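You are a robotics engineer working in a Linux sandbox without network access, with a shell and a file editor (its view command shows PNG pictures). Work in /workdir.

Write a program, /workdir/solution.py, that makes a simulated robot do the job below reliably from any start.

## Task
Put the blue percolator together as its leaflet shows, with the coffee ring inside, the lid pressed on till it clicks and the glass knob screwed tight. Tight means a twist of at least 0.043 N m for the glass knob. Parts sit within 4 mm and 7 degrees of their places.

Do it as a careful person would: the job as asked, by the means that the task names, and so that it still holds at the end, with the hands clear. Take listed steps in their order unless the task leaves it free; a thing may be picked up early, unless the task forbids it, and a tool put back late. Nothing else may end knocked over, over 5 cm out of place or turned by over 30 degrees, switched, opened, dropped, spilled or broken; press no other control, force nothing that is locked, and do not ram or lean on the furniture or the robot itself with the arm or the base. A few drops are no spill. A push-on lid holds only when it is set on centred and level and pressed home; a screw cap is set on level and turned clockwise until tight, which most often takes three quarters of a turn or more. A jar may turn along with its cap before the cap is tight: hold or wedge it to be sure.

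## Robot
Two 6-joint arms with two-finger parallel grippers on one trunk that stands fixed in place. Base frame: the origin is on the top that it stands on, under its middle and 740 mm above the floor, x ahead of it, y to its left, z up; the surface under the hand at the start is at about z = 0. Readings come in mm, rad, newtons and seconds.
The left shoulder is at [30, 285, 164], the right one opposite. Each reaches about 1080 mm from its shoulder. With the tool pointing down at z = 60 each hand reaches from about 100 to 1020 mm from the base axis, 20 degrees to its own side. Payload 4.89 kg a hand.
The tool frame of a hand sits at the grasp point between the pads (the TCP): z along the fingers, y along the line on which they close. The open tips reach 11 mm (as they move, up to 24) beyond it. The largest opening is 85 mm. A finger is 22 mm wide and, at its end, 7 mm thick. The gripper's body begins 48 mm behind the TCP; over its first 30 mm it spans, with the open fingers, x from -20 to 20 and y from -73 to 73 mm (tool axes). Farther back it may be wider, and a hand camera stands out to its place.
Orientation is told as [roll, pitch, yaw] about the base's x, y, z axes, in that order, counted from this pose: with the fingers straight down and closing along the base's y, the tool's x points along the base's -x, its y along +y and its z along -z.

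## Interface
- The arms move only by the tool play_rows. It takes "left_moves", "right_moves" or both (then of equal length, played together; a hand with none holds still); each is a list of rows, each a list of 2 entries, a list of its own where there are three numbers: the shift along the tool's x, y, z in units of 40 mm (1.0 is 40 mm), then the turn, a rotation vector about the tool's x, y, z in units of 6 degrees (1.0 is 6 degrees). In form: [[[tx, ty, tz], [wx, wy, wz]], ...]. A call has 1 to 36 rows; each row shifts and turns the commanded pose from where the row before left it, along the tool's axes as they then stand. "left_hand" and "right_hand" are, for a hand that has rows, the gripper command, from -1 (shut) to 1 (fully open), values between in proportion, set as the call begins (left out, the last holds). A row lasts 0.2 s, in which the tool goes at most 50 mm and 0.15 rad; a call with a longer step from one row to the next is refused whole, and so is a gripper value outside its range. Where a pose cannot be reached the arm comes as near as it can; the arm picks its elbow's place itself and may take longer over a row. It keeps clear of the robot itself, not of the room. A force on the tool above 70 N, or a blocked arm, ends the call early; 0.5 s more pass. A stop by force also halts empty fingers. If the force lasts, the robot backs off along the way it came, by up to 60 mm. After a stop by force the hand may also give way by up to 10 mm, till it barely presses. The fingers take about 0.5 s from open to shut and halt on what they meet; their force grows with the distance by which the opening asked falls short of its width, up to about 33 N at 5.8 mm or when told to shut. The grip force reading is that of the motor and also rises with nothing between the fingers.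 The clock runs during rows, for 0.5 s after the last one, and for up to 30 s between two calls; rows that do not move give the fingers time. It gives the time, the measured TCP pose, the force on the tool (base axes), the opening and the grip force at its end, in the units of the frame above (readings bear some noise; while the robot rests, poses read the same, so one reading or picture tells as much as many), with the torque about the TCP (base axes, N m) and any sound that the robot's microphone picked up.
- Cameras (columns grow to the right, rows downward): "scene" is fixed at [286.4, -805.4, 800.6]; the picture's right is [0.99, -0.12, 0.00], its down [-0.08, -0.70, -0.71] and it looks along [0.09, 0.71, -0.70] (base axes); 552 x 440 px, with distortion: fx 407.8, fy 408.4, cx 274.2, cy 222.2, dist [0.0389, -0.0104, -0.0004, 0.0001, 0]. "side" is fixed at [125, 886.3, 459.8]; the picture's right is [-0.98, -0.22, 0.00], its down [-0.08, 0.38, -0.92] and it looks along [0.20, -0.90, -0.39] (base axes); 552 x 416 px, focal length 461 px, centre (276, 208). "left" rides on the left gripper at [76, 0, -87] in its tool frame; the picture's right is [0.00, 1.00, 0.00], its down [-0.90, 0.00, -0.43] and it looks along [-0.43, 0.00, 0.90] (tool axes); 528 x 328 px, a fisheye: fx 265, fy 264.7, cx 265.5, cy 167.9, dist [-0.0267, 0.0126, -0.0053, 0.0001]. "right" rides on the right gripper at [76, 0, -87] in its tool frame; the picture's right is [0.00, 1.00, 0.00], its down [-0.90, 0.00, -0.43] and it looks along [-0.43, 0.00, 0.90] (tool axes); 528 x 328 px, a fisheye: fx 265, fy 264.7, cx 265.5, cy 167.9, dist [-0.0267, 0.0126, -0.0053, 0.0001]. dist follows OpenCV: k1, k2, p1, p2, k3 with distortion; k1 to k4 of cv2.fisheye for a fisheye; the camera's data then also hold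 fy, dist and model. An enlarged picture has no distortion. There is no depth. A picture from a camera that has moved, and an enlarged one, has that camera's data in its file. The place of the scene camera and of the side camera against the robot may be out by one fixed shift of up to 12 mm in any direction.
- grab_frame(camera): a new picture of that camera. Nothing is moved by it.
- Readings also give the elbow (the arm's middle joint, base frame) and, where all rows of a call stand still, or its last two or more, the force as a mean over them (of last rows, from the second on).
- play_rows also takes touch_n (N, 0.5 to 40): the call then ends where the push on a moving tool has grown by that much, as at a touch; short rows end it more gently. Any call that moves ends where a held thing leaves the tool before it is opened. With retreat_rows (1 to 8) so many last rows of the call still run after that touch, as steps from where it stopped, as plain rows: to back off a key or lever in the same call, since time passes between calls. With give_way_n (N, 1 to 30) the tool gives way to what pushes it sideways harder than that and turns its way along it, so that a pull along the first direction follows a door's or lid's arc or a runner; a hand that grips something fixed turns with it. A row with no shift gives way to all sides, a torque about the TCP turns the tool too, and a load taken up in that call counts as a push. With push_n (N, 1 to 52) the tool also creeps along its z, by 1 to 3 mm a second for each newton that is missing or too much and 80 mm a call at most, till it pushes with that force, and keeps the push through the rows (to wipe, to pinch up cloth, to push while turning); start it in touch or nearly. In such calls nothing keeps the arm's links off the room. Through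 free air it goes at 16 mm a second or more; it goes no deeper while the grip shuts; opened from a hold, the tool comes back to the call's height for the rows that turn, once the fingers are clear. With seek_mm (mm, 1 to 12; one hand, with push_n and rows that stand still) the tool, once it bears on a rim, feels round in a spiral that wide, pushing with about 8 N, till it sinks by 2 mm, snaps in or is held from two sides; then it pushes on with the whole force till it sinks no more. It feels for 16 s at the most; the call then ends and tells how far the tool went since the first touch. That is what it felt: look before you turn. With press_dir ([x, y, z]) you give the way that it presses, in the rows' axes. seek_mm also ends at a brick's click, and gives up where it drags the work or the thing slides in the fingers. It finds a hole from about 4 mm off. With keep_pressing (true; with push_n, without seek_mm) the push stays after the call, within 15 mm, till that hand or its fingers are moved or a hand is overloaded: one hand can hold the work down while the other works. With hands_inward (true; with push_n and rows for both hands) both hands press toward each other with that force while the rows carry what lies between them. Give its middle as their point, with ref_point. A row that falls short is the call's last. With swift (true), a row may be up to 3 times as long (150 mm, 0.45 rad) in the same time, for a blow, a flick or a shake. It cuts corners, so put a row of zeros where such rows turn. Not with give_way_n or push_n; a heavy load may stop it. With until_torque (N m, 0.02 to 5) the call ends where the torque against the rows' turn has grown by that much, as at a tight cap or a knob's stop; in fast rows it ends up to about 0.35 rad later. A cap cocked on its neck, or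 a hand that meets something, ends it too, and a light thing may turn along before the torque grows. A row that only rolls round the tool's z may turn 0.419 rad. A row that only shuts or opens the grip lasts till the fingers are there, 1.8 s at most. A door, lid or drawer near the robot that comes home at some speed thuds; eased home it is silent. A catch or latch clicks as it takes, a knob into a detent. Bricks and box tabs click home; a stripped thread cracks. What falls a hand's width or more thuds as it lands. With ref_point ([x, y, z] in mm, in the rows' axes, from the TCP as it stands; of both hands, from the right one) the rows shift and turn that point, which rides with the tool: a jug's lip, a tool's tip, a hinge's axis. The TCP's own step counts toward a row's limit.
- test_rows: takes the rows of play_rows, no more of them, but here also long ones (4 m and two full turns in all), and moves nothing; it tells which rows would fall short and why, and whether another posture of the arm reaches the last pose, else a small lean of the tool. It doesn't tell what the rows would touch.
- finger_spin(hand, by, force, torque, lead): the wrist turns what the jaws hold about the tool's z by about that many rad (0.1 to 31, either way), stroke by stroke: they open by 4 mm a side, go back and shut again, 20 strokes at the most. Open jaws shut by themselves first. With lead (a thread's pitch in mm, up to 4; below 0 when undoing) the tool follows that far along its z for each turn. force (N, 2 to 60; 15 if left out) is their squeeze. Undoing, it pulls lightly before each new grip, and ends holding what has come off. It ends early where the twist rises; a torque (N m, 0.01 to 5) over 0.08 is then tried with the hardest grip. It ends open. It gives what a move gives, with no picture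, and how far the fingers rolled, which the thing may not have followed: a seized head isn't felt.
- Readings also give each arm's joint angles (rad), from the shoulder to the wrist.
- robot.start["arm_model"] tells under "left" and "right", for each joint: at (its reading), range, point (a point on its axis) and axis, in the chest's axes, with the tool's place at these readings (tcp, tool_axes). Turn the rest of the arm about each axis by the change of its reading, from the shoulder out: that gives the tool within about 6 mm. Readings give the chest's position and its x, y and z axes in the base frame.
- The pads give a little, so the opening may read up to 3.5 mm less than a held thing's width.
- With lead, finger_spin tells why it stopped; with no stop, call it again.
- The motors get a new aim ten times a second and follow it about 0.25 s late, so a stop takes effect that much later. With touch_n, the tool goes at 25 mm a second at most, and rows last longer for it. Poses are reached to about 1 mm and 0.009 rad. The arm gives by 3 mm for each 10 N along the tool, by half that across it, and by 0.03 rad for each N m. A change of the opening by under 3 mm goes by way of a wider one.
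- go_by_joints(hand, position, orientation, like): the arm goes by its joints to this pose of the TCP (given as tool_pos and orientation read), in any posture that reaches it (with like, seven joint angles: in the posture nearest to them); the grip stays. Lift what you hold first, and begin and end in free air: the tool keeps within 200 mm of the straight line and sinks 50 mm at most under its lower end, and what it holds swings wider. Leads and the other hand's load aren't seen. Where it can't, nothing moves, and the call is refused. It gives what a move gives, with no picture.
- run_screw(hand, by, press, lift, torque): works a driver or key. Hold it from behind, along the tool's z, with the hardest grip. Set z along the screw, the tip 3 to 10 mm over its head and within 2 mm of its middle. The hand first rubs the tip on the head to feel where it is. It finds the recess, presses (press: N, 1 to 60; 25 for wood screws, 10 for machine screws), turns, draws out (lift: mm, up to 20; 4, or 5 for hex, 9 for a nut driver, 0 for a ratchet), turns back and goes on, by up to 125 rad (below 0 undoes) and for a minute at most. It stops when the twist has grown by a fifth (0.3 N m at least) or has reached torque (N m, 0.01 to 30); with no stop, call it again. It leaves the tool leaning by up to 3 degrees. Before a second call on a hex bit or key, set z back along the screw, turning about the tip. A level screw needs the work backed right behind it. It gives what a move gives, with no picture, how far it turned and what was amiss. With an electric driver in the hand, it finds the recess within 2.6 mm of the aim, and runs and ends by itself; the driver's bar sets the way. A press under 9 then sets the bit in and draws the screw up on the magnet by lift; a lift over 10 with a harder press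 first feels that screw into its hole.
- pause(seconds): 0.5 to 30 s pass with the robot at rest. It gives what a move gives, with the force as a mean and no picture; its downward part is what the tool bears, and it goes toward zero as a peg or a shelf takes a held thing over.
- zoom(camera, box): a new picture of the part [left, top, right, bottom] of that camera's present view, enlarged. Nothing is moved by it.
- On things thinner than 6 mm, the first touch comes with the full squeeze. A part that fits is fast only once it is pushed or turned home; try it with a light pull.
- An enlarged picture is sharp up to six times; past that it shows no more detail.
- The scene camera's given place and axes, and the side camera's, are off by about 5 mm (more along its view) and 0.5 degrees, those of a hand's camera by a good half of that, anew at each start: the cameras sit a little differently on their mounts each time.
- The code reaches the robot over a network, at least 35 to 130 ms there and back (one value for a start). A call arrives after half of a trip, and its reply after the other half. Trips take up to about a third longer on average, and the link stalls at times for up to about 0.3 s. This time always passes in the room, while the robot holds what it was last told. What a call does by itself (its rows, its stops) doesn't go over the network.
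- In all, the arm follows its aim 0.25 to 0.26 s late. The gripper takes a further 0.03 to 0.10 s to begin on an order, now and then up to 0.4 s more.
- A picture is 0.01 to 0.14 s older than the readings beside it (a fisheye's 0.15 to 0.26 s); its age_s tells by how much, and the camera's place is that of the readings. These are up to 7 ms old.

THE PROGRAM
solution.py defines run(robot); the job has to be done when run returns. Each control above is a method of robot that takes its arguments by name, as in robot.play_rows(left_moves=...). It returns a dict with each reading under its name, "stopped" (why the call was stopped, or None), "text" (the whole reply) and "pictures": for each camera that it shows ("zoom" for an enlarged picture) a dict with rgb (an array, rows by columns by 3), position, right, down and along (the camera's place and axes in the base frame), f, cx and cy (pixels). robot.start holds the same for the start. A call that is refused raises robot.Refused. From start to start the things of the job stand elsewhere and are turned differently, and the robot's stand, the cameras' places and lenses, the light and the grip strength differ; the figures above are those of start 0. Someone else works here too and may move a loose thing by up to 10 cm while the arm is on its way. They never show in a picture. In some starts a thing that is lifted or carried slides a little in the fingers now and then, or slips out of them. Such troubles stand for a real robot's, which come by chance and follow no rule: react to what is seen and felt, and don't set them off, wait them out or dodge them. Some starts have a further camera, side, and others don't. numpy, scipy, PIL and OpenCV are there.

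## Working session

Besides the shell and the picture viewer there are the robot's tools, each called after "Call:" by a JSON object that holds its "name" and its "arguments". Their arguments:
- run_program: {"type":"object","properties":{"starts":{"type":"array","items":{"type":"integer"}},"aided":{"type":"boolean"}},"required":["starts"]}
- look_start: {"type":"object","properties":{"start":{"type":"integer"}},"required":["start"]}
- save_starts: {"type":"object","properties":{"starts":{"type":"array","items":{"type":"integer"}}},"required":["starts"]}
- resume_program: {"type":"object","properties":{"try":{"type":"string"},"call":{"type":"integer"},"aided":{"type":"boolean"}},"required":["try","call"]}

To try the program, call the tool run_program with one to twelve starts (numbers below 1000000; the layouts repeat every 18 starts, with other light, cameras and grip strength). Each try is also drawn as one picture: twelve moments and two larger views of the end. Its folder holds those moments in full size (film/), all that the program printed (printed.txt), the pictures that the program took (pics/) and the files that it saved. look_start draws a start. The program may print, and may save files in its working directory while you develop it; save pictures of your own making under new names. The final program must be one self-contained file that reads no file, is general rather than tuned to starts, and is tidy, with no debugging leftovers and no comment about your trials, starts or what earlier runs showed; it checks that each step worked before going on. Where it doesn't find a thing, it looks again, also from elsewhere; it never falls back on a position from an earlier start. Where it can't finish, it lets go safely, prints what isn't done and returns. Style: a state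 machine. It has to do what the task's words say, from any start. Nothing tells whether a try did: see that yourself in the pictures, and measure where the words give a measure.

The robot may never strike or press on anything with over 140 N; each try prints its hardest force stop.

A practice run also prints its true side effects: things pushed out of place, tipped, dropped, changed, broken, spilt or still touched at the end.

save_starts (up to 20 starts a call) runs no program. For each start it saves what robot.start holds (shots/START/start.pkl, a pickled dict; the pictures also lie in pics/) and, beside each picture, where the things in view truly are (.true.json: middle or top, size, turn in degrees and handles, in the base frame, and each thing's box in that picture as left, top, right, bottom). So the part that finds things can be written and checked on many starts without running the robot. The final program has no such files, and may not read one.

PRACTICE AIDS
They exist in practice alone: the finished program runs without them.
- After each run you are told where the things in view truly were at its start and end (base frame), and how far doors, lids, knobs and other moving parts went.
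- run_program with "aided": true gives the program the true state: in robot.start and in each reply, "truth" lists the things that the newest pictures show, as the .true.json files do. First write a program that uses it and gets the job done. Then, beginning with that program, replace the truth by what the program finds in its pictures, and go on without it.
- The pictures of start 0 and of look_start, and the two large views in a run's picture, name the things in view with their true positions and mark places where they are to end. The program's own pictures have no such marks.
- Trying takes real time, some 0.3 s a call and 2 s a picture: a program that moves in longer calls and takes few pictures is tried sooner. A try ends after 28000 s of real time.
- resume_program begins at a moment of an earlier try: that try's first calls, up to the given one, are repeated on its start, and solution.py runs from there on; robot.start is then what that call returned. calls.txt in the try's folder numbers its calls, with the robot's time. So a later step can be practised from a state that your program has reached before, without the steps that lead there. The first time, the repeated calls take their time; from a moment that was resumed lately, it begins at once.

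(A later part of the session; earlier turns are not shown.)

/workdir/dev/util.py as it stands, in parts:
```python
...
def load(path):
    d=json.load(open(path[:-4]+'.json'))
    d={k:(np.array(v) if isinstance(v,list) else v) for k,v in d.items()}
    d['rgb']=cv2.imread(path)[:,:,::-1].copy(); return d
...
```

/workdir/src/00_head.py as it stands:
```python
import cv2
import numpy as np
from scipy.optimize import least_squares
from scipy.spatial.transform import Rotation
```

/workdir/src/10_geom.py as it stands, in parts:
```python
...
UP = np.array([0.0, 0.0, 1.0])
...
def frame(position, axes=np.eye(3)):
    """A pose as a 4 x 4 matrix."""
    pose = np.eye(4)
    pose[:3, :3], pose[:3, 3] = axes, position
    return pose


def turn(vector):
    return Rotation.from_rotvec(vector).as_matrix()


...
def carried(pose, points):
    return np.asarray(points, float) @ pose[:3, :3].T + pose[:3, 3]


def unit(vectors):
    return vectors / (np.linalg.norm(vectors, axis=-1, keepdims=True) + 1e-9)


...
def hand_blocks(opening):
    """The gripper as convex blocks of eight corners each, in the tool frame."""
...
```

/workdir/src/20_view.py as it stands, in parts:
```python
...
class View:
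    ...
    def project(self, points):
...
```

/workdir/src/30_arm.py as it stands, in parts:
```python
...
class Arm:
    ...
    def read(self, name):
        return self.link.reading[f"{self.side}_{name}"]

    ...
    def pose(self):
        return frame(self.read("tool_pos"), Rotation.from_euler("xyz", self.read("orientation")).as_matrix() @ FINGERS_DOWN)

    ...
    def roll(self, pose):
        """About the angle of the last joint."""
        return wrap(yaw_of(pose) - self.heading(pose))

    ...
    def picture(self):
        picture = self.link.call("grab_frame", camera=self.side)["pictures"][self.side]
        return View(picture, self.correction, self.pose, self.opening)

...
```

View /workdir/start0/pics/000_scene.png

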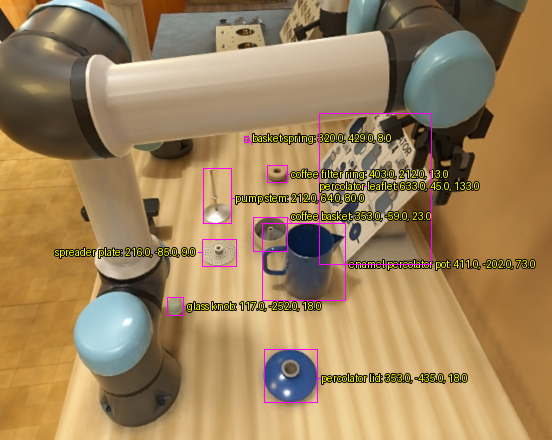

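```bash
cd /workdir && cat dev/mont.py dev/util.py && ls runs/004_start0/pics runs/007_start0/pics runs/008_start0/pics runs/010_start0/pics runs/015_start7 | tr '\n' ' ' && cat shots/3/pics/*scene*.true.json | head -60; python3 - <<'E'
import pickle,json,glob,numpy as np
for s in range(18):
    st=pickle.load(open(f'shots/{s}/start.pkl','rb'))
    T={}
    for f in glob.glob(f'shots/{s}/pics/*.true.json'):
        d=json.load(open(f))
        for t in (d if isinstance(d,list) else d.get('things',[])): T[t['name']]=t
    print(s,list(st['pictures']),{k.split()[-1][:4]:[int(v) for v in t['centre'][:2]] for k,t in T.items()})
E
```

```text
import sys,cv2,numpy as np,os
# usage: mont.py out cols scale files...
out=sys.argv[1]; cols=int(sys.argv[2]); sc=float(sys.argv[3]); fs=sys.argv[4:]
ims=[cv2.imread(f) for f in fs]
ims=[cv2.resize(i,None,fx=sc,fy=sc,interpolation=cv2.INTER_AREA if sc<1 else cv2.INTER_CUBIC) for i in ims]
h=max(i.shape[0] for i in ims); w=max(i.shape[1] for i in ims)
rows=(len(ims)+cols-1)//cols
M=np.zeros((rows*h,cols*w,3),np.uint8)
for k,(i,f) in enumerate(zip(ims,fs)):
    r,c=divmod(k,cols); M[r*h:r*h+i.shape[0],c*w:c*w+i.shape[1]]=i
    cv2.putText(M,os.path.basename(f)[:-4],(c*w+3,r*h+12),0,0.42,(0,255,255),1)
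cv2.imwrite(out,M)
import json,cv2,numpy as np,sys
sys.path.insert(0,'/workdir/dev')
from base import *
def load(path):
    d=json.load(open(path[:-4]+'.json'))
    d={k:(np.array(v) if isinstance(v,list) else v) for k,v in d.items()}
    d['rgb']=cv2.imread(path)[:,:,::-1].copy(); return d
def warp(pic,o,u,v,nu,nv):
    U,V=np.meshgrid(np.arange(nu),np.arange(nv))
    P=np.array(o,float)+U[...,None]*np.array(u)+V[...,None]*np.array(v)
    uv=project(pic,P.reshape(-1,3)).reshape(nv,nu,2).astype(np.float32)
    return cv2.remap(pic['rgb'],uv[...,0],uv[...,1],cv2.INTER_CUBIC)
runs/004_start0/pics: 000_left.json 000_left.png 000_right.json 000_right.png 000_scene.json 000_scene.png 000_side.json 000_side.png 001_zoom.json 001_zoom.png 002_zoom.json 002_zoom.png 003_zoom.json 003_zoom.png 004_zoom.json 004_zoom.png 005_zoom.json 005_zoom.png 006_zoom.json 006_zoom.png 007_zoom.json 007_zoom.png 008_zoom.json 008_zoom.png 011_zoom.json 011_zoom.png 018_zoom.json 018_zoom.png 024_zoom.json 024_zoom.png 030_zoom.json 030_zoom.png 036_zoom.json 036_zoom.png 043_zoom.json 043_zoom.png 049_zoom.json 049_zoom.png 055_zoom.json 055_zoom.png  runs/007_start0/pics: 000_left.json 000_left.png 000_right.json 000_right.png 000_scene.json 000_scene.png 000_side.json 000_side.png 010_zoom.json 010_zoom.png 023_zoom.json 023_zoom.png 040_zoom.json 040_zoom.png 044_zoom.json 044_zoom.png 051_zoom.json 051_zoom.png 063_zoom.json 063_zoom.png 074_zoom.json 074_zoom.png 076_zoom.json 076_zoom.png 079_zoom.json 079_zoom.png 082_zoom.json 082_zoom.png 093_zoom.json 093_zoom.png 101_zoom.json 101_zoom.png 112_zoom.json 112_zoom.png 113_zoom.json 113_zoom.png 116_zoom.json 116_zoom.png 119_zoom.json 119_zoom.png 125_zoom.json 125_zoom.png 138_zoom.json 138_zoom.png 146_zoom.json 146_zoom.png 147_zoom.json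 147_zoom.png 149_zoom.json 149_zoom.png 150_zoom.json 150_zoom.png  runs/008_start0/pics: 151_zoom.json 151_zoom.png 152_side.json 152_side.png 153_zoom.json 153_zoom.png 158_zoom.json 158_zoom.png 162_zoom.json 162_zoom.png 170_zoom.json 170_zoom.png 179_zoom.json 179_zoom.png 180_zoom.json 180_zoom.png 185_zoom.json 185_zoom.png 192_zoom.json 192_zoom.png 198_zoom.json 198_zoom.png 205_zoom.json 205_zoom.png 206_zoom.json 206_zoom.png 208_zoom.json 208_zoom.png 223_zoom.json 223_zoom.png  runs/010_start0/pics: 249_side.json 249_side.png 250_zoom.json 250_zoom.png 252_zoom.json 252_zoom.png 254_zoom.json 254_zoom.png 256_zoom.json 256_zoom.png 258_zoom.json 258_zoom.png 282_zoom.json 282_zoom.png 291_zoom.json 291_zoom.png 296_zoom.json 296_zoom.png 297_zoom.json 297_zoom.png 299_zoom.json 299_zoom.png 302_zoom.json 302_zoom.png 305_zoom.json 305_zoom.png  runs/015_start7: calls.txt data.pkl film film.png pics printed.txt solution.py {"time_s": 0.0, "things": [{"name": "enamel percolator pot", "centre": [257.0, -39.0, 73.0], "size": [188.0, 122.0, 145.0], "yaw": -88.0, "tilt": 0, "foot_top_z": [0.0, 145.0], "box": [250, 197, 314, 246]}, {"name": "pump stem", "centre": [474.0, 356.0, 80.0], "size": [80.0, 80.0, 159.0], "yaw": -22.0, "tilt": 0, "foot_top_z": [0.0, 159.0], "box": [141, 151, 170, 185]}, {"name": "basket spring", "centre": [244.0, 89.0, 8.0], "size": [15.0, 15.0, 16.0], "yaw": -62.0, "tilt": 0, "foot_top_z": [0.0, 16.0]}, {"name": "coffee basket", "centre": [421.0, 170.0, 23.0], "size": [88.0, 88.0, 45.0], "yaw": -31.0, "tilt": 0, "foot_top_z": [0.0, 45.0], "box": [199, 166, 228, 197]}, {"name": "coffee filter ring", "centre": [72.0, 216.0, 13.0], "size": [62.0, 62.0, 26.0], "yaw": 100.0, "tilt": 0, "foot_top_z": [0.0, 26.0], "box": [193, 281, 213, 302]}, {"name":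 "spreader plate", "centre": [410.0, -277.0, 9.0], "size": [90.0, 90.0, 18.0], "yaw": -107.0, "tilt": 0, "foot_top_z": [0.0, 18.0], "box": [336, 165, 364, 191]}, {"name": "percolator lid", "centre": [194.0, -249.0, 18.0], "size": [107.0, 107.0, 36.0], "yaw": -90.0, "tilt": 0, "foot_top_z": [0.0, 36.0], "box": [333, 225, 368, 259]}, {"name": "glass knob", "centre": [360.0, -134.0, 18.0], "size": [34.0, 34.0, 35.0], "yaw": -79.0, "tilt": 0, "foot_top_z": [0.0, 35.0], "box": [304, 188, 314, 199]}, {"name": "percolator leaflet", "centre": [640.0, -18.0, 133.0], "size": [420.0, 193.0, 265.0], "yaw": -89.0, "tilt": 0, "foot_top_z": [0.0, 265.0], "box": [189, 48, 338, 151]}]}0 ['scene', 'right', 'left', 'side'] {'pot': [411, -202], 'stem': [212, 64], 'spri': [320, 429], 'bask': [353, -59], 'ring': [403, 212], 'plat': [216, -85], 'lid': [353, -435], 'knob': [117, -252], 'leaf': [633, 45]}
1 ['scene', 'right', 'left', 'side'] {'pot': [376, 129], 'stem': [250, 395], 'spri': [188, 131], 'bask': [493, 464], 'ring': [147, 244], 'plat': [143, -244], 'lid': [414, -300], 'knob': [325, -66], 'leaf': [640, 120]}
2 ['scene', 'right', 'left', 'side'] {'pot': [271, -50], 'stem': [247, 361], 'spri': [201, 181], 'bask': [387, 326], 'ring': [382, 151], 'plat': [228, -311], 'lid': [324, -491], 'knob': [431, -86], 'leaf': [630, 30]}
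3 ['scene', 'right', 'left', 'side'] {'pot': [257, -39], 'stem': [474, 356], 'spri': [244, 89], 'bask': [421, 170], 'ring': [72, 216], 'plat': [410, -277], 'lid': [194, -249], 'knob': [360, -134], 'leaf': [640, -18]}
4 ['scene', 'right', 'left', 'side'] {'pot': [169, -66], 'stem': [224, 128], 'spri': [394, 253], 'bask': [252, 303], 'ring': [343, 79], 'plat': [199, -273], 'lid': [336, -298], 'knob': [320, -107], 'leaf': [599, -25]}
5 ['scene', 'right', 'left', 'side'] {'pot': [300, -12], 'stem': [131, 80], 'spri': [159, -14], 'bask': [422, 217], 'ring': [231, 250], 'plat': [435, 0], 'lid': [340, -202], 'knob': [158, -145], 'leaf': [599, 25]}
6 ['scene', 'right', 'left', 'side'] {'pot': [200, -130], 'stem': [323, 170], 'spri': [195, 199], 'bask': [450, 130], 'ring': [356, 279], 'plat': [179, 98], 'lid': [455, -248], 'knob': [325, 38], 'leaf': [649, 75]}
7 ['scene', 'right', 'left', 'side'] {'pot': [306, -114], 'stem': [104, 106], 'spri': [312, 0], 'bask': [93, 248], 'ring': [279, 83], 'plat': [-22, -243], 'lid': [218, -448], 'knob': [200, -289], 'leaf': [534, -101]}
8 ['scene', 'right', 'left', 'side'] {'pot': [262, 26], 'stem': [95, 177], 'spri': [424, 221], 'bask': [410, 123], 'ring': [266, 299], 'plat': [263, -298], 'lid': [425, -341], 'knob': [335, -475], 'leaf': [648, -11]}
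9 ['scene', 'right', 'left', 'side'] {'pot': [252, -135], 'stem': [269, 63], 'spri': [188, 276], 'bask': [420, 53], 'ring': [346, 221], 'plat': [32, -169], 'lid': [331, -297], 'knob': [194, -428], 'leaf': [584, -97]}
10 ['scene', 'right', 'left', 'side'] {'pot': [369, 135], 'stem': [371, -115], 'spri': [322, -33], 'bask': [153, 207], 'ring': [313, 298], 'plat': [220, -431], 'lid': [480, -256], 'knob': [262, -130], 'leaf': [605, 50]}
11 ['scene', 'right', 'left', 'side'] {'pot': [390, -158], 'stem': [334, 363], 'spri': [298, 441], 'bask': [465, 226], 'ring': [353, 564], 'plat': [275, 57], 'lid': [196, -227], 'knob': [211, -356], 'leaf': [643, 182]}
12 ['scene', 'right', 'left', 'side'] {'pot': [339, -77], 'stem': [199, 155], 'spri': [452, 189], 'bask': [365, 106], 'ring': [311, 397], 'plat': [158, -6], 'lid': [372, -270], 'knob': [117, -312], 'leaf': [649, -25]}
13 ['scene', 'right', 'left', 'side'] {'pot': [420, 25], 'stem': [121, -3], 'bask': [364, 232], 'ring': [251, 372], 'plat': [258, -11], 'lid': [398, -273], 'knob': [198, -191], 'leaf': [599, 25]}
14 ['scene', 'right', 'left', 'side'] {'pot': [155, -7], 'stem': [416, 167], 'spri': [250, 199], 'bask': [94, 204], 'ring': [508, 337], 'plat': [424, -72], 'lid': [298, -235], 'knob': [173, -236], 'leaf': [653, -85], 'cap': [440, 710]}
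15 ['scene', 'right', 'left', 'side'] {'pot': [313, -24], 'stem': [135, 133], 'spri': [283, 339], 'bask': [264, 241], 'ring': [390, 288], 'plat': [115, -127], 'lid': [206, -369], 'knob': [313, -287], 'leaf': [577, 49]}
16 ['scene', 'right', 'left', 'side'] {'pot': [168, 20], 'stem': [432, -15], 'spri': [256, 343], 'bask': [468, 266], 'ring': [321, -29], 'plat': [261, -447], 'lid': [404, -210], 'knob': [196, -214], 'leaf': [599, -25]}
17 ['scene', 'right', 'left', 'side'] {'pot': [281, 29], 'stem': [122, 61], 'spri': [248, 207], 'bask': [229, 365], 'ring': [342, 186], 'plat': [159, -265], 'lid': [326, -240], 'knob': [157, -58], 'leaf': [579, 88]}
```

```bash
cd /workdir && python3 dev/mont.py tmp/m.png 4 0.62 runs/004_start0/pics/0{11,18,24,30,36,43,49,55}_zoom.png && python3 dev/mont.py tmp/m2.png 5 0.55 runs/007_start0/pics/*_zoom.png
```

```text
(no output)
```

View /workdir/tmp/m.png

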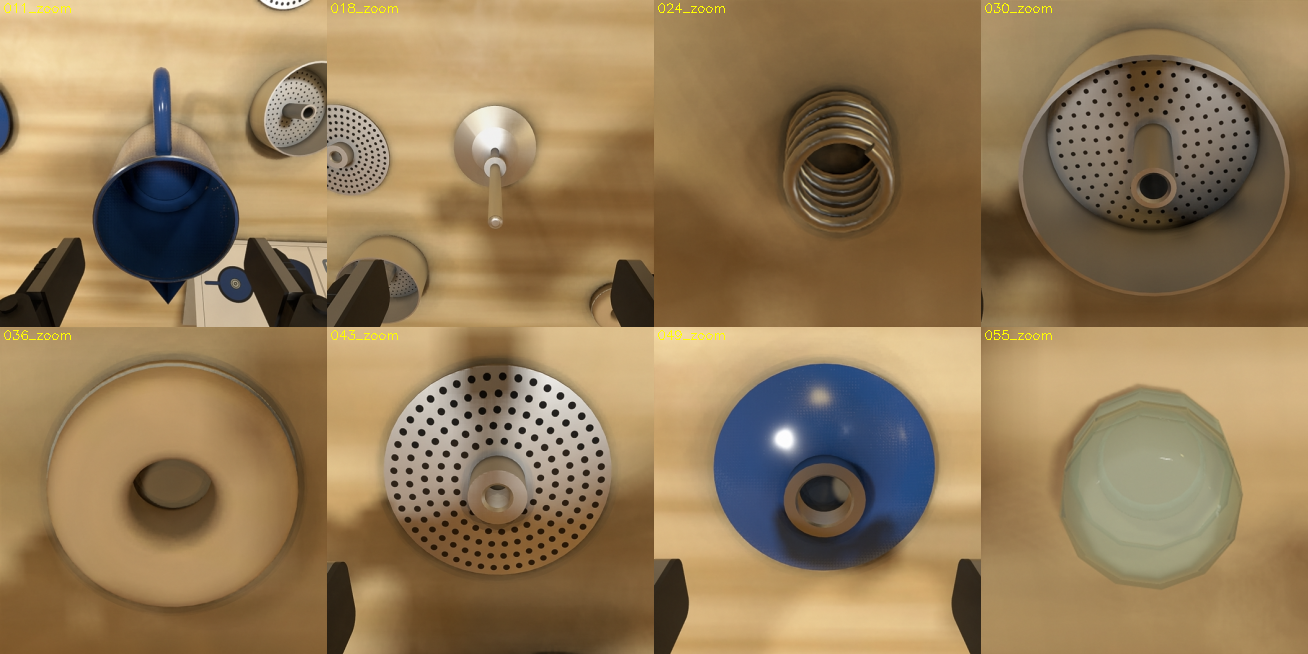

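View /workdir/tmp/m2.png

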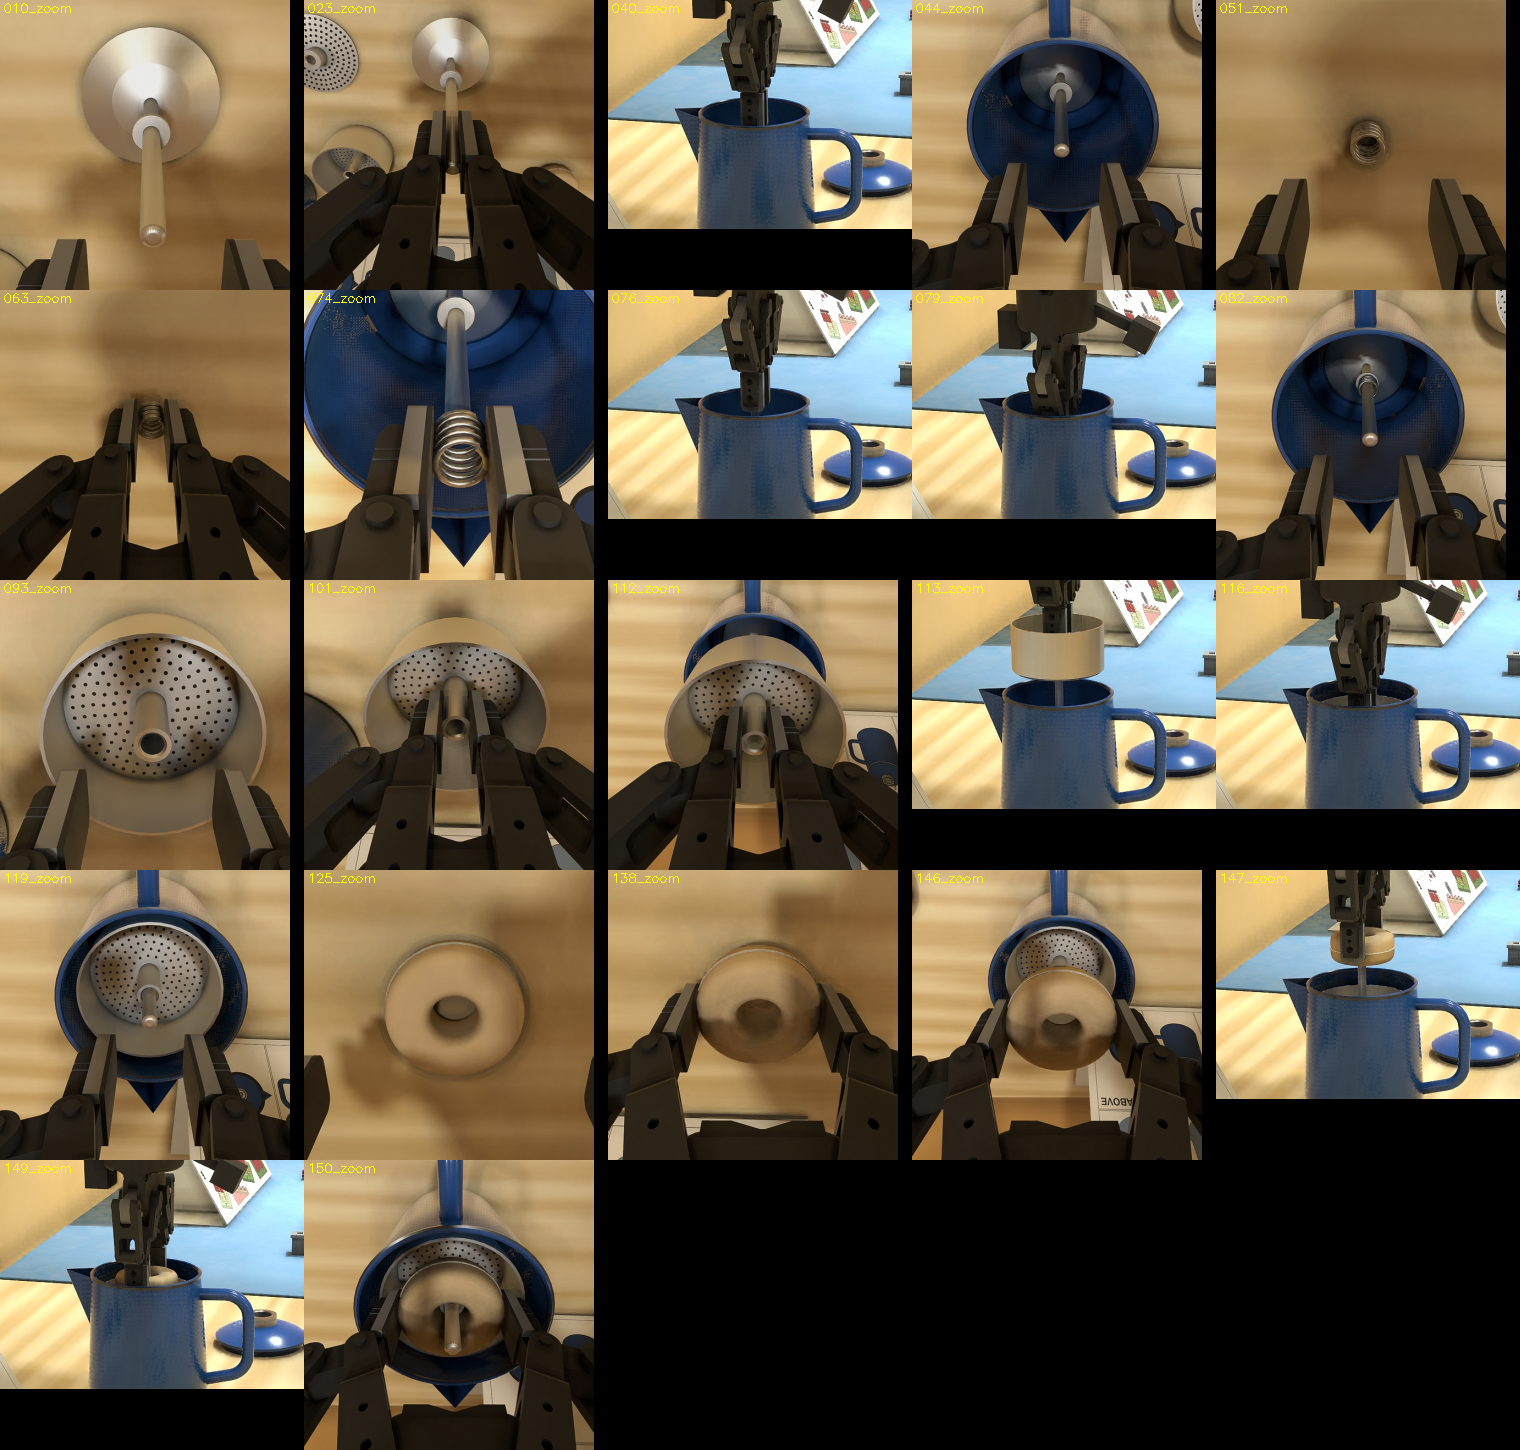

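```bash
cd /workdir && python3 dev/mont.py tmp/m.png 3 1.0 $(ls runs/015_start7/pics/*_left.png runs/015_start7/pics/*_right.png | grep -v 000_) ; python3 - <<'E'
import pickle
d=pickle.load(open('runs/015_start7/data.pkl','rb'))
p=d['calib'][0]['picture']; print({k:v for k,v in p.items() if k!='rgb'})
p=d['survey'][0]['picture']; print({k:v for k,v in p.items() if k!='rgb'})
print(d['calib'][0]['truth']['enamel percolator pot'])
E
```

```text
{'position': array([ 367.1, -127.4,  317.9]), 'right': array([-0.185 , -0.9827,  0.0019]), 'down': array([-0.8884,  0.1681,  0.4273]), 'along': array([-0.4202,  0.0774, -0.9041]), 'f': 666.1, 'cx': 268.5, 'cy': 320.6, 'age_s': 0.195}
{'position': array([329.1, 479.4, 479.6]), 'right': array([-3.3e-03,  1.0e+00,  9.0e-04]), 'down': array([1.    , 0.0033, 0.0015]), 'along': array([ 1.5e-03,  9.0e-04, -1.0e+00]), 'f': 265.0, 'cx': 265.5, 'cy': 167.9, 'fy': 264.7, 'dist': array([-0.0267,  0.0126, -0.0053,  0.0001]), 'model': 'fisheye', 'age_s': 0.192}
{'name': 'enamel percolator pot', 'centre': [306.0, -114.0, 73.0], 'size': [188.0, 122.0, 145.0], 'yaw': -9.0, 'tilt': 0, 'foot_top_z': [0.0, 145.0]}
```

View /workdir/tmp/m.png

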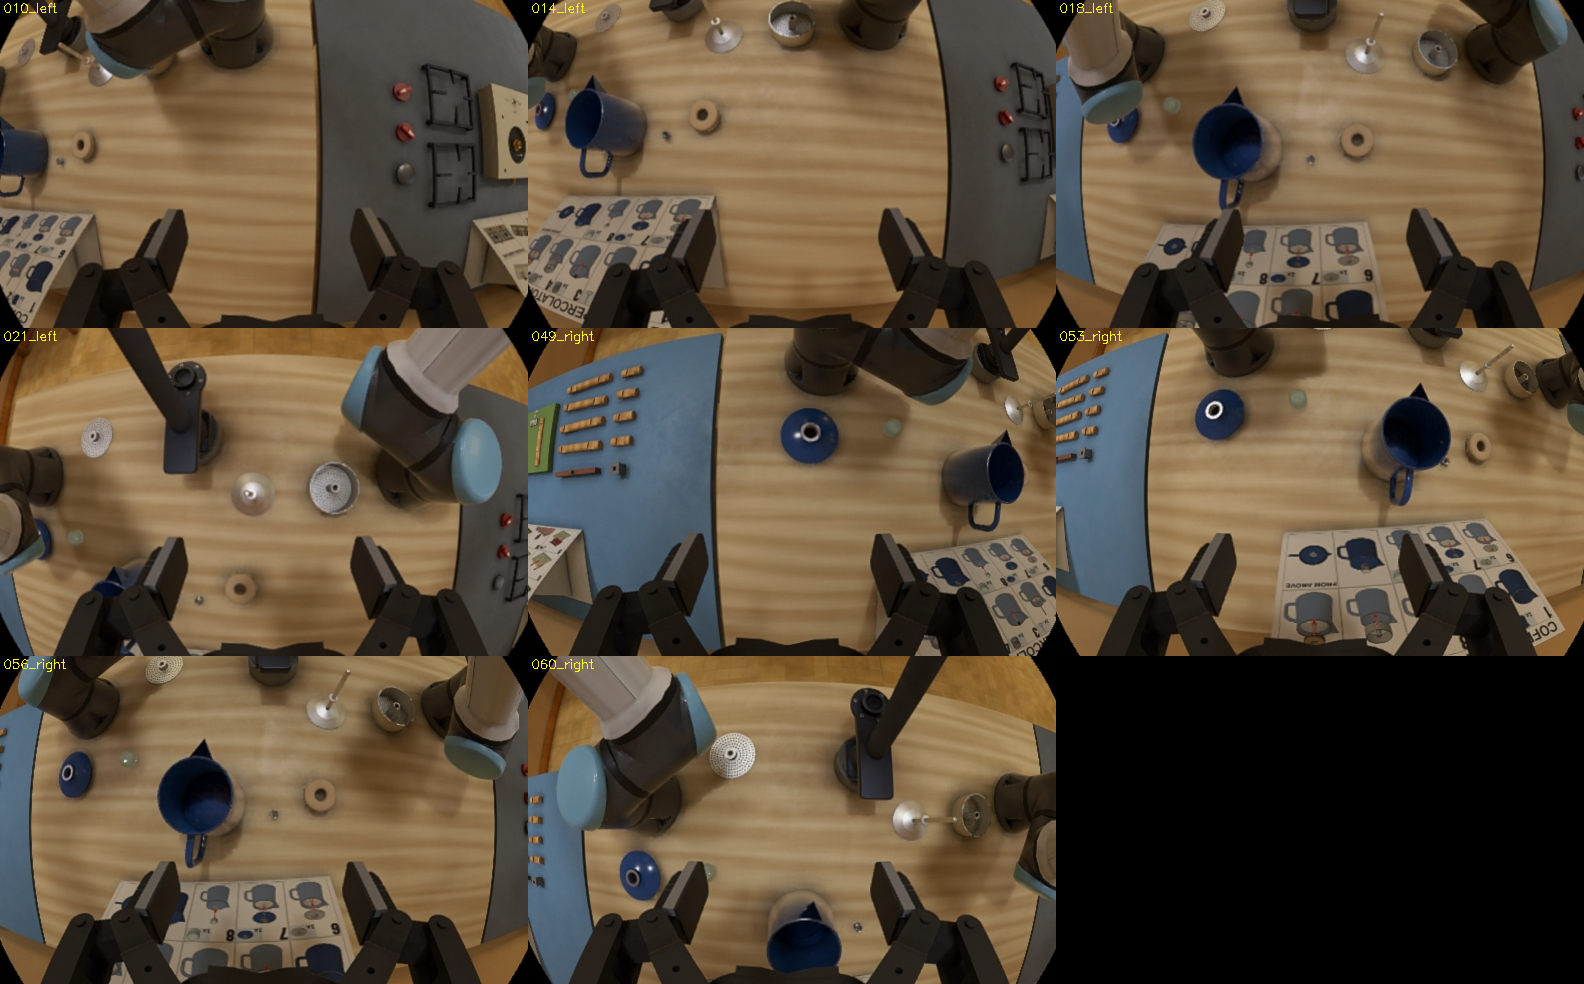

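```bash
cd /workdir && cat > src/15_parts.py <<'E'
# ------------------------------------------------------------------- parts

class Body:
    """A round thing. Its outline (radius, height) runs outward along the bottom and back along the top."""

    def __init__(self, outline, coils=()):
        self.outline = np.array(outline, float)
        self.steps = np.roll(self.outline, -1, 0) - self.outline
        self.normals = unit(self.steps[:, ::-1] * [1, -1])
        self.radius, self.height = self.outline.max(0)
        self.coils = coils

    def hides(self, points, eye):
        """Which of the points lie behind the body, all in its own frame."""
        rays = unit(eye - points)[:, None]
        starts = points[:, None] + 0.4 * rays
        (radius, z), (wider, higher) = self.outline.T, self.steps.T
        climb = np.where(abs(rays[..., 2]) < 1e-4, 1e-4, rays[..., 2])
        way, more = (z - starts[..., 2]) / climb, higher / climb
        spot, drift = starts[..., :2] + way[..., None] * rays[..., :2], more[..., None] * rays[..., :2]
        a = (drift ** 2).sum(-1) - wider ** 2 + 1e-9
        b = (spot * drift).sum(-1) - radius * wider
        square = b ** 2 - a * ((spot ** 2).sum(-1) - radius ** 2)
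        shares = (-b + np.multiply.outer([-1, 1], np.sqrt(np.maximum(square, 0)))) / a
        return ((square > 0) & (shares >= 0) & (shares <= 1) & (way + shares * more > 0)).any((0, 2))

    def edges(self, eye):
        """Points and directions of the creases and the silhouette, as seen from eye in the body's frame."""
        reach, side = np.hypot(*eye[:2]) + 1e-6, np.arctan2(eye[1], eye[0])
        points, ways = [], []

        def add(radius, angle, z, way):
            points.append(np.stack(np.broadcast_arrays(radius * np.cos(angle), radius * np.sin(angle), z), -1))
            ways.append(np.stack(np.broadcast_arrays(*way, angle)[:3], -1))

        for (radius, z), step, before, after in zip(self.outline, self.steps, np.roll(self.normals, 1, 0), self.normals):
            angle = np.linspace(0, 2 * np.pi, int(14 * np.sqrt(radius)), endpoint=False)
            facing = [across * (reach * np.cos(angle - side) - radius) + up * (eye[2] - z) > 0 for across, up in (before, after)]
            angle = angle[facing[0] | facing[1] if before @ after < 0.78 else facing[0] != facing[1]]
            add(radius, angle, z, (-np.sin(angle), np.cos(angle), 0.0))
            length = np.linalg.norm(step)
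            if length > 3 and after[0] > 0.05:
                grazing = (radius - after[1] * (eye[2] - z) / after[0]) / reach
                share = np.linspace(0, 1, int(2.5 * np.sqrt(length)) + 2)[1:-1]
                for angle in side + np.arccos(np.clip(grazing, -1, 1)) * np.array([-1, 1] if abs(grazing) < 1 else []):
                    add(radius + share * step[0], np.full(len(share), angle), z + share * step[1],
                        (step[0] * np.cos(angle), step[0] * np.sin(angle), step[1]))
        for radius, z in self.coils:
            angle = np.linspace(0, 2 * np.pi, 24, endpoint=False)
            add(radius, angle, z, (-np.sin(angle), np.cos(angle), 0.0))
        points, ways = np.concatenate(points), unit(np.concatenate(ways))
        shown = ~self.hides(points, eye)
        return points[shown], ways[shown]

    def skin(self, spacing=5.0):
        """Points all over the body."""
        rings = [corner + share * step for corner, step in zip(self.outline, self.steps)
                 for share in np.arange(0, 1, spacing / (np.linalg.norm(step) + 1e-6))]
        return np.array([(radius * np.cos(angle), radius * np.sin(angle), z) for radius, z in rings
                         for angle in np.linspace(0, 2 * np.pi, int(2 * np.pi * radius / spacing) + 3, endpoint=False)])


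BODIES = {
    "pot": Body([(0, 0), (60, 0), (53, 142), (53.5, 143.4), (52.6, 145), (51.2, 145), (50.3, 143.4), (51, 142), (58, 4), (0, 4)]),
    "stem": Body([(0, 0), (40, 0), (40, 2), (22, 14), (4, 16), (4, 63), (9, 63), (9, 65), (4, 65), (4, 157), (2.5, 159), (0, 159)]),
    "spring": Body([(5.5, 0), (7.5, 0), (7.5, 15), (5.5, 15)]),
    "basket": Body([(4.75, 0), (44, 0), (44, 45), (42.8, 45), (42.8, 1.5), (7.5, 1.5), (7.5, 45), (5.75, 45), (4.75, 44)]),
    "ring": Body([(14, 0), (25, 0), (29, 3), (30.5, 8), (31, 13), (30.5, 18), (29, 23), (25, 26), (14, 26), (11, 24), (10, 20), (10, 6), (11, 2)]),
    "spreader": Body([(4.75, 0), (45, 0), (45, 2), (11, 2), (11, 18), (4.75, 18)]),
    "lid": Body([(49.5, 0), (49.5, 8), (53.5, 8), (53.5, 10.5), (40, 17), (17.5, 25), (17.5, 36), (11.5, 36), (11.5, 22), (40, 14), (48, 8), (48, 0)]),
    "knob": Body([(0, 0), (11, 0), (11, 8), (16.3, 8), (16.3, 11), (14.3, 14), (16.8, 22), (16.8, 28), (11, 35), (0, 35)]),
}
E
cat > dev/lib.py <<'E'
import sys,os,json,pickle,glob,time
import numpy as np,cv2
os.chdir('/workdir')
for f in sorted(glob.glob('src/[0-2]*.py')): exec(compile(open(f).read(),f,'exec'))
NAMES={'pot':'enamel percolator pot','stem':'pump stem','spring':'basket spring','basket':'coffee basket','ring':'coffee filter ring','spreader':'spreader plate','lid':'percolator lid','knob':'glass knob'}
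def load(path):
    d=json.load(open(path[:-4]+'.json'))
    d={k:(np.array(v) if isinstance(v,list) else v) for k,v in d.items()}
    d['rgb']=cv2.imread(path)[:,:,::-1].copy(); return d
def true_place(T,name):
    t=T.get(NAMES[name])
    if t is None: return None
    c=np.array(t['centre'],float)
    if name=='pot': y=np.radians(t['yaw']); c[:2]-=13.5*np.array([np.cos(y),np.sin(y)])
    c[2]=t['foot_top_z'][0]; return c
def overlay(view,body,pose,scale=1,col=(0,255,0),im=None):
    if im is None: im=cv2.resize(np.ascontiguousarray(view.picture['rgb'][:,:,::-1]),None,fx=scale,fy=scale,interpolation=cv2.INTER_CUBIC)
    eye=carried(np.linalg.inv(pose),view.pose[:3,3]); p,w=body.edges(eye)
    for u,v in view.project(carried(pose,p)):
        cv2.circle(im,(int(((u+.5)*scale-.5)*16),int(((v+.5)*scale-.5)*16)),14,col,-1,cv2.LINE_AA,4)
    return im
def montage(ims,cols,out='tmp/m.png',labels=None,scale=1):
    ims=[cv2.resize(i,None,fx=scale,fy=scale,interpolation=cv2.INTER_AREA) if scale!=1 else i for i in ims]
    h=max(i.shape[0] for i in ims); w=max(i.shape[1] for i in ims)
    M=np.zeros(((len(ims)+cols-1)//cols*h,cols*w,3),np.uint8)
    for k,i in enumerate(ims):
        r,c=divmod(k,cols); M[r*h:r*h+i.shape[0],c*w:c*w+i.shape[1]]=i
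        if labels: cv2.putText(M,str(labels[k]),(c*w+3,r*h+12),0,0.42,(0,255,255),1)
    cv2.imwrite(out,M)
E
cat runs/004_start0/printed.txt | head -40; cat runs/004_start0/pics/011_zoom.json; ls runs/004_start0/pics/*.true.json; ls shots/0/pics
```

```text
enamel percolator pot
pump stem
basket spring
coffee basket
coffee filter ring
spreader plate
percolator lid
glass knob
right t 3.1 aim [ 411. -202.  300.] at [411.1, -202.8, 300.1] [-0.002, -0.002, 0.0] F [0.4, -0.5, 0.1] T [-0.01, -0.05, 0.02] w 85.2 0.0 stop None pics []
right t 4.3 aim [ 411. -202.  205.] at [411.4, -202.4, 202.6] [0.0, 0.002, 0.0] F [-0.4, 0.1, 0.6] T [0.0, -0.01, 0.0] w 85.2 0.1 stop None pics []
enamel percolator pot
right t 5.7 aim [ 411. -202.  300.] at [411.9, -202.6, 303.1] [0.0, -0.002, 0.0] F [0.2, 0.3, -0.7] T [-0.01, -0.02, 0.01] w 85.2 0.0 stop None pics []
right t 7.3 aim [ 400 -400  300] at [396.4, -400.9, 301.0] [0.005, 0.0, 0.002] F [0.7, 0.2, -0.5] T [0.02, 0.01, -0.03] w 85.2 0.0 stop None pics []
left t 9.9 aim [212.  64. 300.] at [212.9, 62.0, 299.2] [0.002, -0.002, 0.002] F [0.7, -0.2, 0.0] T [-0.02, 0.0, -0.01] w 85.2 0.1 stop None pics []
left t 11.1 aim [212.  64. 219.] at [210.6, 65.5, 218.9] [0.002, 0.002, 0.0] F [0.1, -1.2, -0.3] T [-0.01, -0.03, -0.04] w 85.2 0.0 stop None pics []
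pump stem
left t 12.4 aim [212.  64. 300.] at [211.3, 65.7, 302.4] [-0.002, 0.0, 0.0] F [-0.2, 0.1, 0.0] T [-0.01, 0.01, -0.02] w 85.2 0.0 stop None pics []
left t 15.1 aim [400 400 300] at [402.9, 395.2, 296.3] [-0.004, 0.002, 0.0] F [0.4, -0.3, -0.4] T [0.06, 0.04, -0.04] w 85.2 0.0 stop None pics []
left t 16.3 aim [320. 429. 300.] at [320.8, 430.9, 301.4] [-0.002, -0.004, 0.0] F [0.2, -0.1, 0.3] T [0.02, -0.02, -0.03] w 85.2 0.0 stop None pics []
left t 18.2 aim [320. 429.  76.] at [318.6, 430.7, 78.7] [-0.002, 0.002, 0.0] F [-0.4, -1.1, 0.9] T [0.0, -0.01, -0.02] w 85.2 0.0 stop None pics []
basket spring
left t 20.1 aim [320. 429. 300.] at [318.9, 428.3, 296.8] [0.007, 0.0, 0.0] F [0.2, 0.4, 0.4] T [-0.02, -0.03, -0.02] w 85.2 0.0 stop None pics []
left t 21.4 aim [400 400 300] at [400.6, 401.4, 299.4] [-0.002, 0.005, 0.002] F [-0.1, 1.0, 0.0] T [0.02, -0.04, 0.01] w 85.2 0.0 stop None pics []
left t 24.5 aim [353. -59. 300.] at [351.0, -62.8, 300.5] [0.002, -0.003, -0.004] F [0.8, 0.4, -0.6] T [-0.01, -0.02, -0.03] w 85.2 0.1 stop None pics []
left t 26.2 aim [353. -59. 105.] at [350.9, -57.6, 104.7] [0.0, -0.002, -0.004] F [0.0, 0.0, 0.5] T [0.0, -0.01, -0.01] w 85.2 0.0 stop None pics []
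coffee basket
left t 27.9 aim [353. -59. 300.] at [354.2, -57.1, 298.3] [-0.005, 0.0, 0.005] F [0.0, 0.4, -0.1] T [0.03, 0.02, 0.02] w 85.2 0.0 stop None pics []
left t 30.9 aim [400 400 300] at [402.7, 402.7, 306.2] [-0.005, 0.002, 0.005] F [-0.1, 0.2, 0.0] T [0.03, 0.0, 0.01] w 85.2 0.0 stop None pics []
left t 32.6 aim [403. 212. 300.] at [400.2, 208.2, 295.2] [0.014, 0.002, -0.003] F [0.2, -0.3, -0.2] T [0.01, -0.02, 0.03] w 85.2 0.1 stop None pics []
left t 34.4 aim [403. 212.  86.] at [404.8, 212.3, 89.9] [0.0, 0.002, -0.002] F [-0.3, 0.0, 0.0] T [0.0, 0.01, 0.01] w 85.2 0.1 stop None pics []
coffee filter ring
left t 36.4 aim [403. 212. 300.] at [401.4, 213.1, 292.1] [-0.002, -0.007, -0.003] F [1.3, 0.2, -0.4] T [-0.02, 0.04, 0.02] w 85.2 0.0 stop None pics []
left t 38.0 aim [400 400 300] at [396.4, 398.9, 301.1] [-0.005, 0.0, 0.005] F [-0.3, -0.9, 0.9] T [-0.01, 0.03, 0.0] w 85.2 0.0 stop None pics []
left t 41.4 aim [216. -85. 300.] at [216.1, -86.0, 302.3] [0.002, 0.0, 0.005] F [-0.3, -0.1, 0.1] T [0.02, -0.03, 0.0] w 85.2 0.0 stop None pics []
left t 43.2 aim [216. -85.  78.] at [219.2, -81.6, 77.8] [0.003, 0.0, -0.003] F [-0.5, -0.5, 0.7] T [0.05, -0.01, 0.01] w 85.2 0.0 stop None pics []
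spreader plate
left t 45.2 aim [216. -85. 300.] at [211.8, -89.7, 298.4] [-0.002, 0.003, -0.003] F [0.2, 0.4, 0.1] T [0.01, 0.02, -0.01] w 85.2 0.0 stop None pics []
left t 48.6 aim [400 400 300] at [404.5, 400.4, 301.3] [-0.009, 0.003, -0.004] F [-0.1, 0.5, -0.3] T [-0.01, 0.06, 0.03] w 85.2 0.1 stop None pics []
right t 49.6 aim [ 353. -435.  300.] at [352.6, -436.1, 299.6] [0.002, -0.003, 0.0] F [-1.1, -0.2, 0.1] T [-0.02, -0.01, -0.01] w 85.2 0.0 stop None pics []
right t 51.4 aim [ 353. -435.   96.] at [354.8, -435.2, 96.2] [0.002, 0.002, 0.0] F [-0.4, -0.4, 0.2] T [0.02, -0.05, -0.01] w 85.2 0.1 stop None pics []
{"position": [335.5, -202.8, 290.6], "right": [-0.0007, 1.0, -0.0012], "down": [0.9026, 0.0013, 0.4305], "along": [0.4305, -0.0008, -0.9026], "f": 368.1, "cx": 262.6, "cy": 327.2, "age_s": 0.199}000_left.json
000_left.png
000_left.true.json
000_right.json
000_right.png
000_right.true.json
000_scene.json
000_scene.png
000_scene.true.json
000_side.json
000_side.png
000_side.true.jsonls: cannot access 'runs/004_start0/pics/*.true.json': No such file or directory
```

```bash
cd /workdir && cat > src/20_view.py <<'E'
# ---------------------------------------------------------------- pictures

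def camera_pose(picture):
    axes = np.array([picture["right"], picture["down"], picture["along"]], float).T
    return frame(picture["position"], Rotation.from_matrix(axes).as_matrix())


def smooth(image, blur):
    return cv2.GaussianBlur(image, (0, 0), blur)


def edge_field(tones, blur):
    """For each pixel, how clear an edge it lies on (0 to 1) times the doubled direction across it."""
    tones = smooth(tones, blur)
    x, y = cv2.Scharr(tones, cv2.CV_32F, 1, 0) * blur / 32, cv2.Scharr(tones, cv2.CV_32F, 0, 1) * blur / 32
    power = (x * x + y * y).sum(-1)
    floor = 4 * np.median(power) + 1e-4
    scale = 0.5 * power + smooth(power, 2 * blur) + floor
    return np.dstack([(x * x - y * y).sum(-1) / scale, 2 * (x * y).sum(-1) / scale]).astype(np.float32)


def sample(image, pixels):
    pixels = np.asarray(pixels, np.float32)
    flat = pixels.reshape(-1, pixels.shape[-2], 2)
    return cv2.remap(image, flat, None, cv2.INTER_LINEAR).reshape(*pixels.shape[:-1], *image.shape[2:])


class View:
    """A picture of a hand's camera, with the camera's place and what the hand itself covers."""

    def __init__(self, picture, correction=np.eye(4), tool=None, opening=85.0):
        self.lens, self.tool, self.opening = picture, tool, opening
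        self.given = camera_pose(picture)
        self.pose = self.given @ correction
        self.size = np.array(picture["rgb"].shape[1::-1])
        self.fields = {}

    def project(self, points):
        x, y, z = np.moveaxis((np.asarray(points, float) - self.pose[:3, 3]) @ self.pose[:3, :3], -1, 0)
        lens = self.lens
        if lens.get("model") == "fisheye":
            side = np.hypot(x, y) + 1e-9
            angle = np.minimum(np.arctan2(side, z), 1.4)
            scale = angle * np.polyval([*lens["dist"][::-1], 1.0], angle ** 2) / side
        else:
            scale = 1 / np.maximum(z, 1.0)
        return np.stack([lens["cx"] + lens["f"] * x * scale, lens["cy"] + lens.get("fy", lens["f"]) * y * scale], -1)

    @cached_property
    def tones(self):
        """Brightness, redness and yellowness, on a scale where shade changes the first alone."""
        red, green, blue = np.log(self.lens["rgb"].astype(np.float32) + 12).transpose(2, 0, 1)
        return np.dstack([(red + green + blue) / 3, 2 * (red - green), 1.5 * (green - blue)])

    @cached_property
    def clear(self):
        """1 where the picture shows something else than the hand."""
        mask = np.ones(self.size[::-1], np.float32)
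        mask[:2] = mask[-2:] = mask[:, :2] = mask[:, -2:] = 0
        for block in carried(self.tool, hand_blocks(self.opening)[:11]):
            cv2.fillConvexPoly(mask, cv2.convexHull(np.clip(self.project(block), -9999, 9999).astype(np.int32)), 0)
        margin = 2 * int(self.lens["f"] / 130) + 1
        return cv2.erode(mask, np.ones((margin, margin), np.uint8))

    def field(self, blur):
        blur = 1.5 ** np.clip(np.round(np.log(blur) / np.log(1.5)), 0, 6)
        if blur not in self.fields:
            self.fields[blur] = edge_field(self.tones, blur) * self.clear[..., None]
        return self.fields[blur]

    def eye(self, pose):
        return carried(np.linalg.inv(pose), self.pose[:3, 3])

    def edges(self, body, pose, others=()):
        """The body's edge points that this picture would show, with their doubled directions in it."""
        points, ways = body.edges(self.eye(pose))
        placed = carried(pose, points)
        pixels = self.project(placed)
        shown = sample(self.clear, pixels) > 0.5
        for other, where in others:
            shown &= ~other.hides(carried(np.linalg.inv(where), placed), self.eye(where))
        x, y = unit(self.project(carried(pose, points + 0.1 * ways)) - pixels).T
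        return points[shown], np.stack([y * y - x * x, -2 * x * y], -1)[shown]

    def fit(self, body, pose, freedom, others=()):
        """Move the body within freedom (rows of a shift and a turn, in its own frame) till its edges lie on the picture's.

        Returns its pose and how well the edges agree, from 0 to about 1."""
        freedom = np.array(freedom, float)
        side = 4 if len(freedom) < 3 else 3 if len(freedom) < 4 else 2
        lattice = np.stack(np.meshgrid(*[np.linspace(-1, 1, 2 * side + 1)] * len(freedom)), -1).reshape(-1, len(freedom))
        pixels_per_mm = self.lens["f"] / np.linalg.norm(self.eye(pose) - UP * body.height / 2)
        span, quality = 1.0, 0.0
        while span > 0:
            points, across = self.edges(body, pose, others)
            if len(points) < 20:
                return pose, 0.0
            stride = span / side * np.linalg.norm(freedom[0, :3]) * pixels_per_mm
            moves = span * lattice @ freedom
            axes = pose[:3, :3] @ turn(moves[:, 3:])
            places = carried(pose, moves[:, :3])
            pixels = self.project(points @ axes.transpose(0, 2, 1) + places[:, None])
            scores = (sample(self.field(max(0.6 * stride, 0.22 * pixels_per_mm)), pixels) * across).sum((1, 2)) / len(points)
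            best = np.argmax(scores)
            pose, quality = frame(places[best], axes[best]), scores[best]
            span *= 0.5 * (stride > 0.4)
        return pose, quality
E
sed -i 's/^import cv2/from functools import cached_property\n\nimport cv2/' src/00_head.py
sed -i "s/view.picture\['rgb'\]/view.lens['rgb']/" dev/lib.py
cat > dev/t1.py <<'E'
from lib import *
for s in (7,12):
    d=pickle.load(open(f'runs/015_start{s}/data.pkl','rb'))
    ims=[]
    for side in ('left','right'):
        E=[e for e in d['calib'] if e['side']==side]
        obs=[]
        for e in E:
            v=View(e['picture'],np.eye(4),e['tool'],e['opening']); p0=frame(true_place(e['truth'],'pot'))
            ray=unit(v.eye(p0)-[0,0,145]); a=unit(np.cross(ray,UP)); b=np.cross(ray,a)
            t=time.time(); p,q=v.fit(BODIES['pot'],p0,np.hstack([np.array([a*8,b*8,ray*10]),np.zeros((3,3))]))
            print(s,side,(p-p0)[:3,3].round(2),round(q,2),round(time.time()-t,2))
            obs.append((v.given,carried(np.linalg.inv(v.given),p[:3,3]+[0,0,145])))
            ims.append(overlay(v,BODIES['pot'],p))
        def res(x):
            C=frame(x[:3],turn(x[3:6]))
            return np.concatenate([carried(g@C,o*(1+x[8]))-[x[6],x[7],145+x[9]] for g,o in obs]+[x[:3]/30,x[3:6]/0.05,[x[8]/0.02,x[9]/3]])
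        r=least_squares(res,np.r_[np.zeros(6),p0[:2,3],0,0]); print(r.x[:3].round(2),np.degrees(r.x[3:6]).round(2),(r.x[6:8]-p0[:2,3]).round(2),r.x[8:].round(4)); print(r.fun[:18].round(2))
    montage(ims[:6],3,f'tmp/m{s}.png')
E
cd dev && python3 t1.py
```

```text
7 left [-5.23 -1.97 -4.52] 0.56 0.67
7 left [-0.86 -6.01 -4.52] 0.59 0.57
7 left [ 4.03 -3.26 -4.67] 0.59 0.44
7 left [ 5.6  -0.18 -7.78] 0.57 0.48
7 left [ 1.64  3.38 -4.15] 0.56 0.5
7 left [-2.77  3.66 -4.07] 0.58 0.62
[-1.96 -3.74 -4.79] [-0.33 -0.03  0.06] [-0.33 -0.92] [-0.0078  0.0116]
[ 0.44  0.04  0.04 -0.4  -0.29  0.64 -0.05  0.69 -0.04  0.71 -0.25 -2.12
 -0.33 -0.63  0.41 -0.37  0.44  1.08]
7 right [-4.02 -1.88 -4.1 ] 0.61 0.63
7 right [ 0.91 -4.15 -4.53] 0.61 0.51
7 right [ 3.35  0.   -4.16] 0.57 0.48
7 right [ 3.91  3.99 -8.71] 0.55 0.49
7 right [-0.96  4.65 -4.91] 0.57 0.64
7 right [-4.21  3.13 -3.85] 0.59 0.65
[ 0.74 -3.06 -4.1 ] [-0.39  0.48 -0.15] [-0.73  0.49] [-0.0093  0.0009]
[ 0.05  0.95  0.48  0.33 -0.76  1.09 -0.64 -0.08  0.18  0.25  0.84 -2.8
  0.55 -0.41 -0.03 -0.54 -0.55  1.08]
12 left [-2.33 -4.08 -1.48] 0.6 0.72
12 left [ 1.44 -4.58 -2.12] 0.6 0.7
12 left [ 2.41 -1.12  0.63] 0.59 0.59
12 left [ 2.48  1.19 -2.03] 0.57 0.48
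12 left [-1.58  1.02  1.11] 0.57 0.58
12 left [-3.67 -0.27 -2.48] 0.6 0.59
[-1.5  -0.24  1.51] [ 0.32 -0.33  0.07] [-0.66 -1.65] [-0.013   0.0101]
[ 0.11  0.   -1.13 -0.46  0.02 -0.43  0.42  0.47  1.28 -0.04 -0.01 -0.62
  0.39 -0.46  1.36 -0.43 -0.02 -0.46]
12 right [ 2.17  2.3  -1.23] 0.51 0.52
12 right [-1.6   3.29  1.75] 0.61 0.37
12 right [-2.99 -1.36  1.45] 0.58 0.44
12 right [-2.41 -3.52  0.3 ] 0.58 0.44
12 right [ 1.21 -3.47  1.53] 0.56 0.39
12 right [ 4.07 -1.9   0.74] 0.59 0.39
[0.   1.02 1.46] [-0.46 -0.29 -0.22] [ 0.33 -0.37] [0.0018 0.0127]
[ 0.03 -0.   -1.86  0.11  0.13  0.34 -0.01 -0.28  1.09 -0.02  0.14 -0.12
 -0.01 -0.08  0.53 -0.1   0.09  0.02]
```

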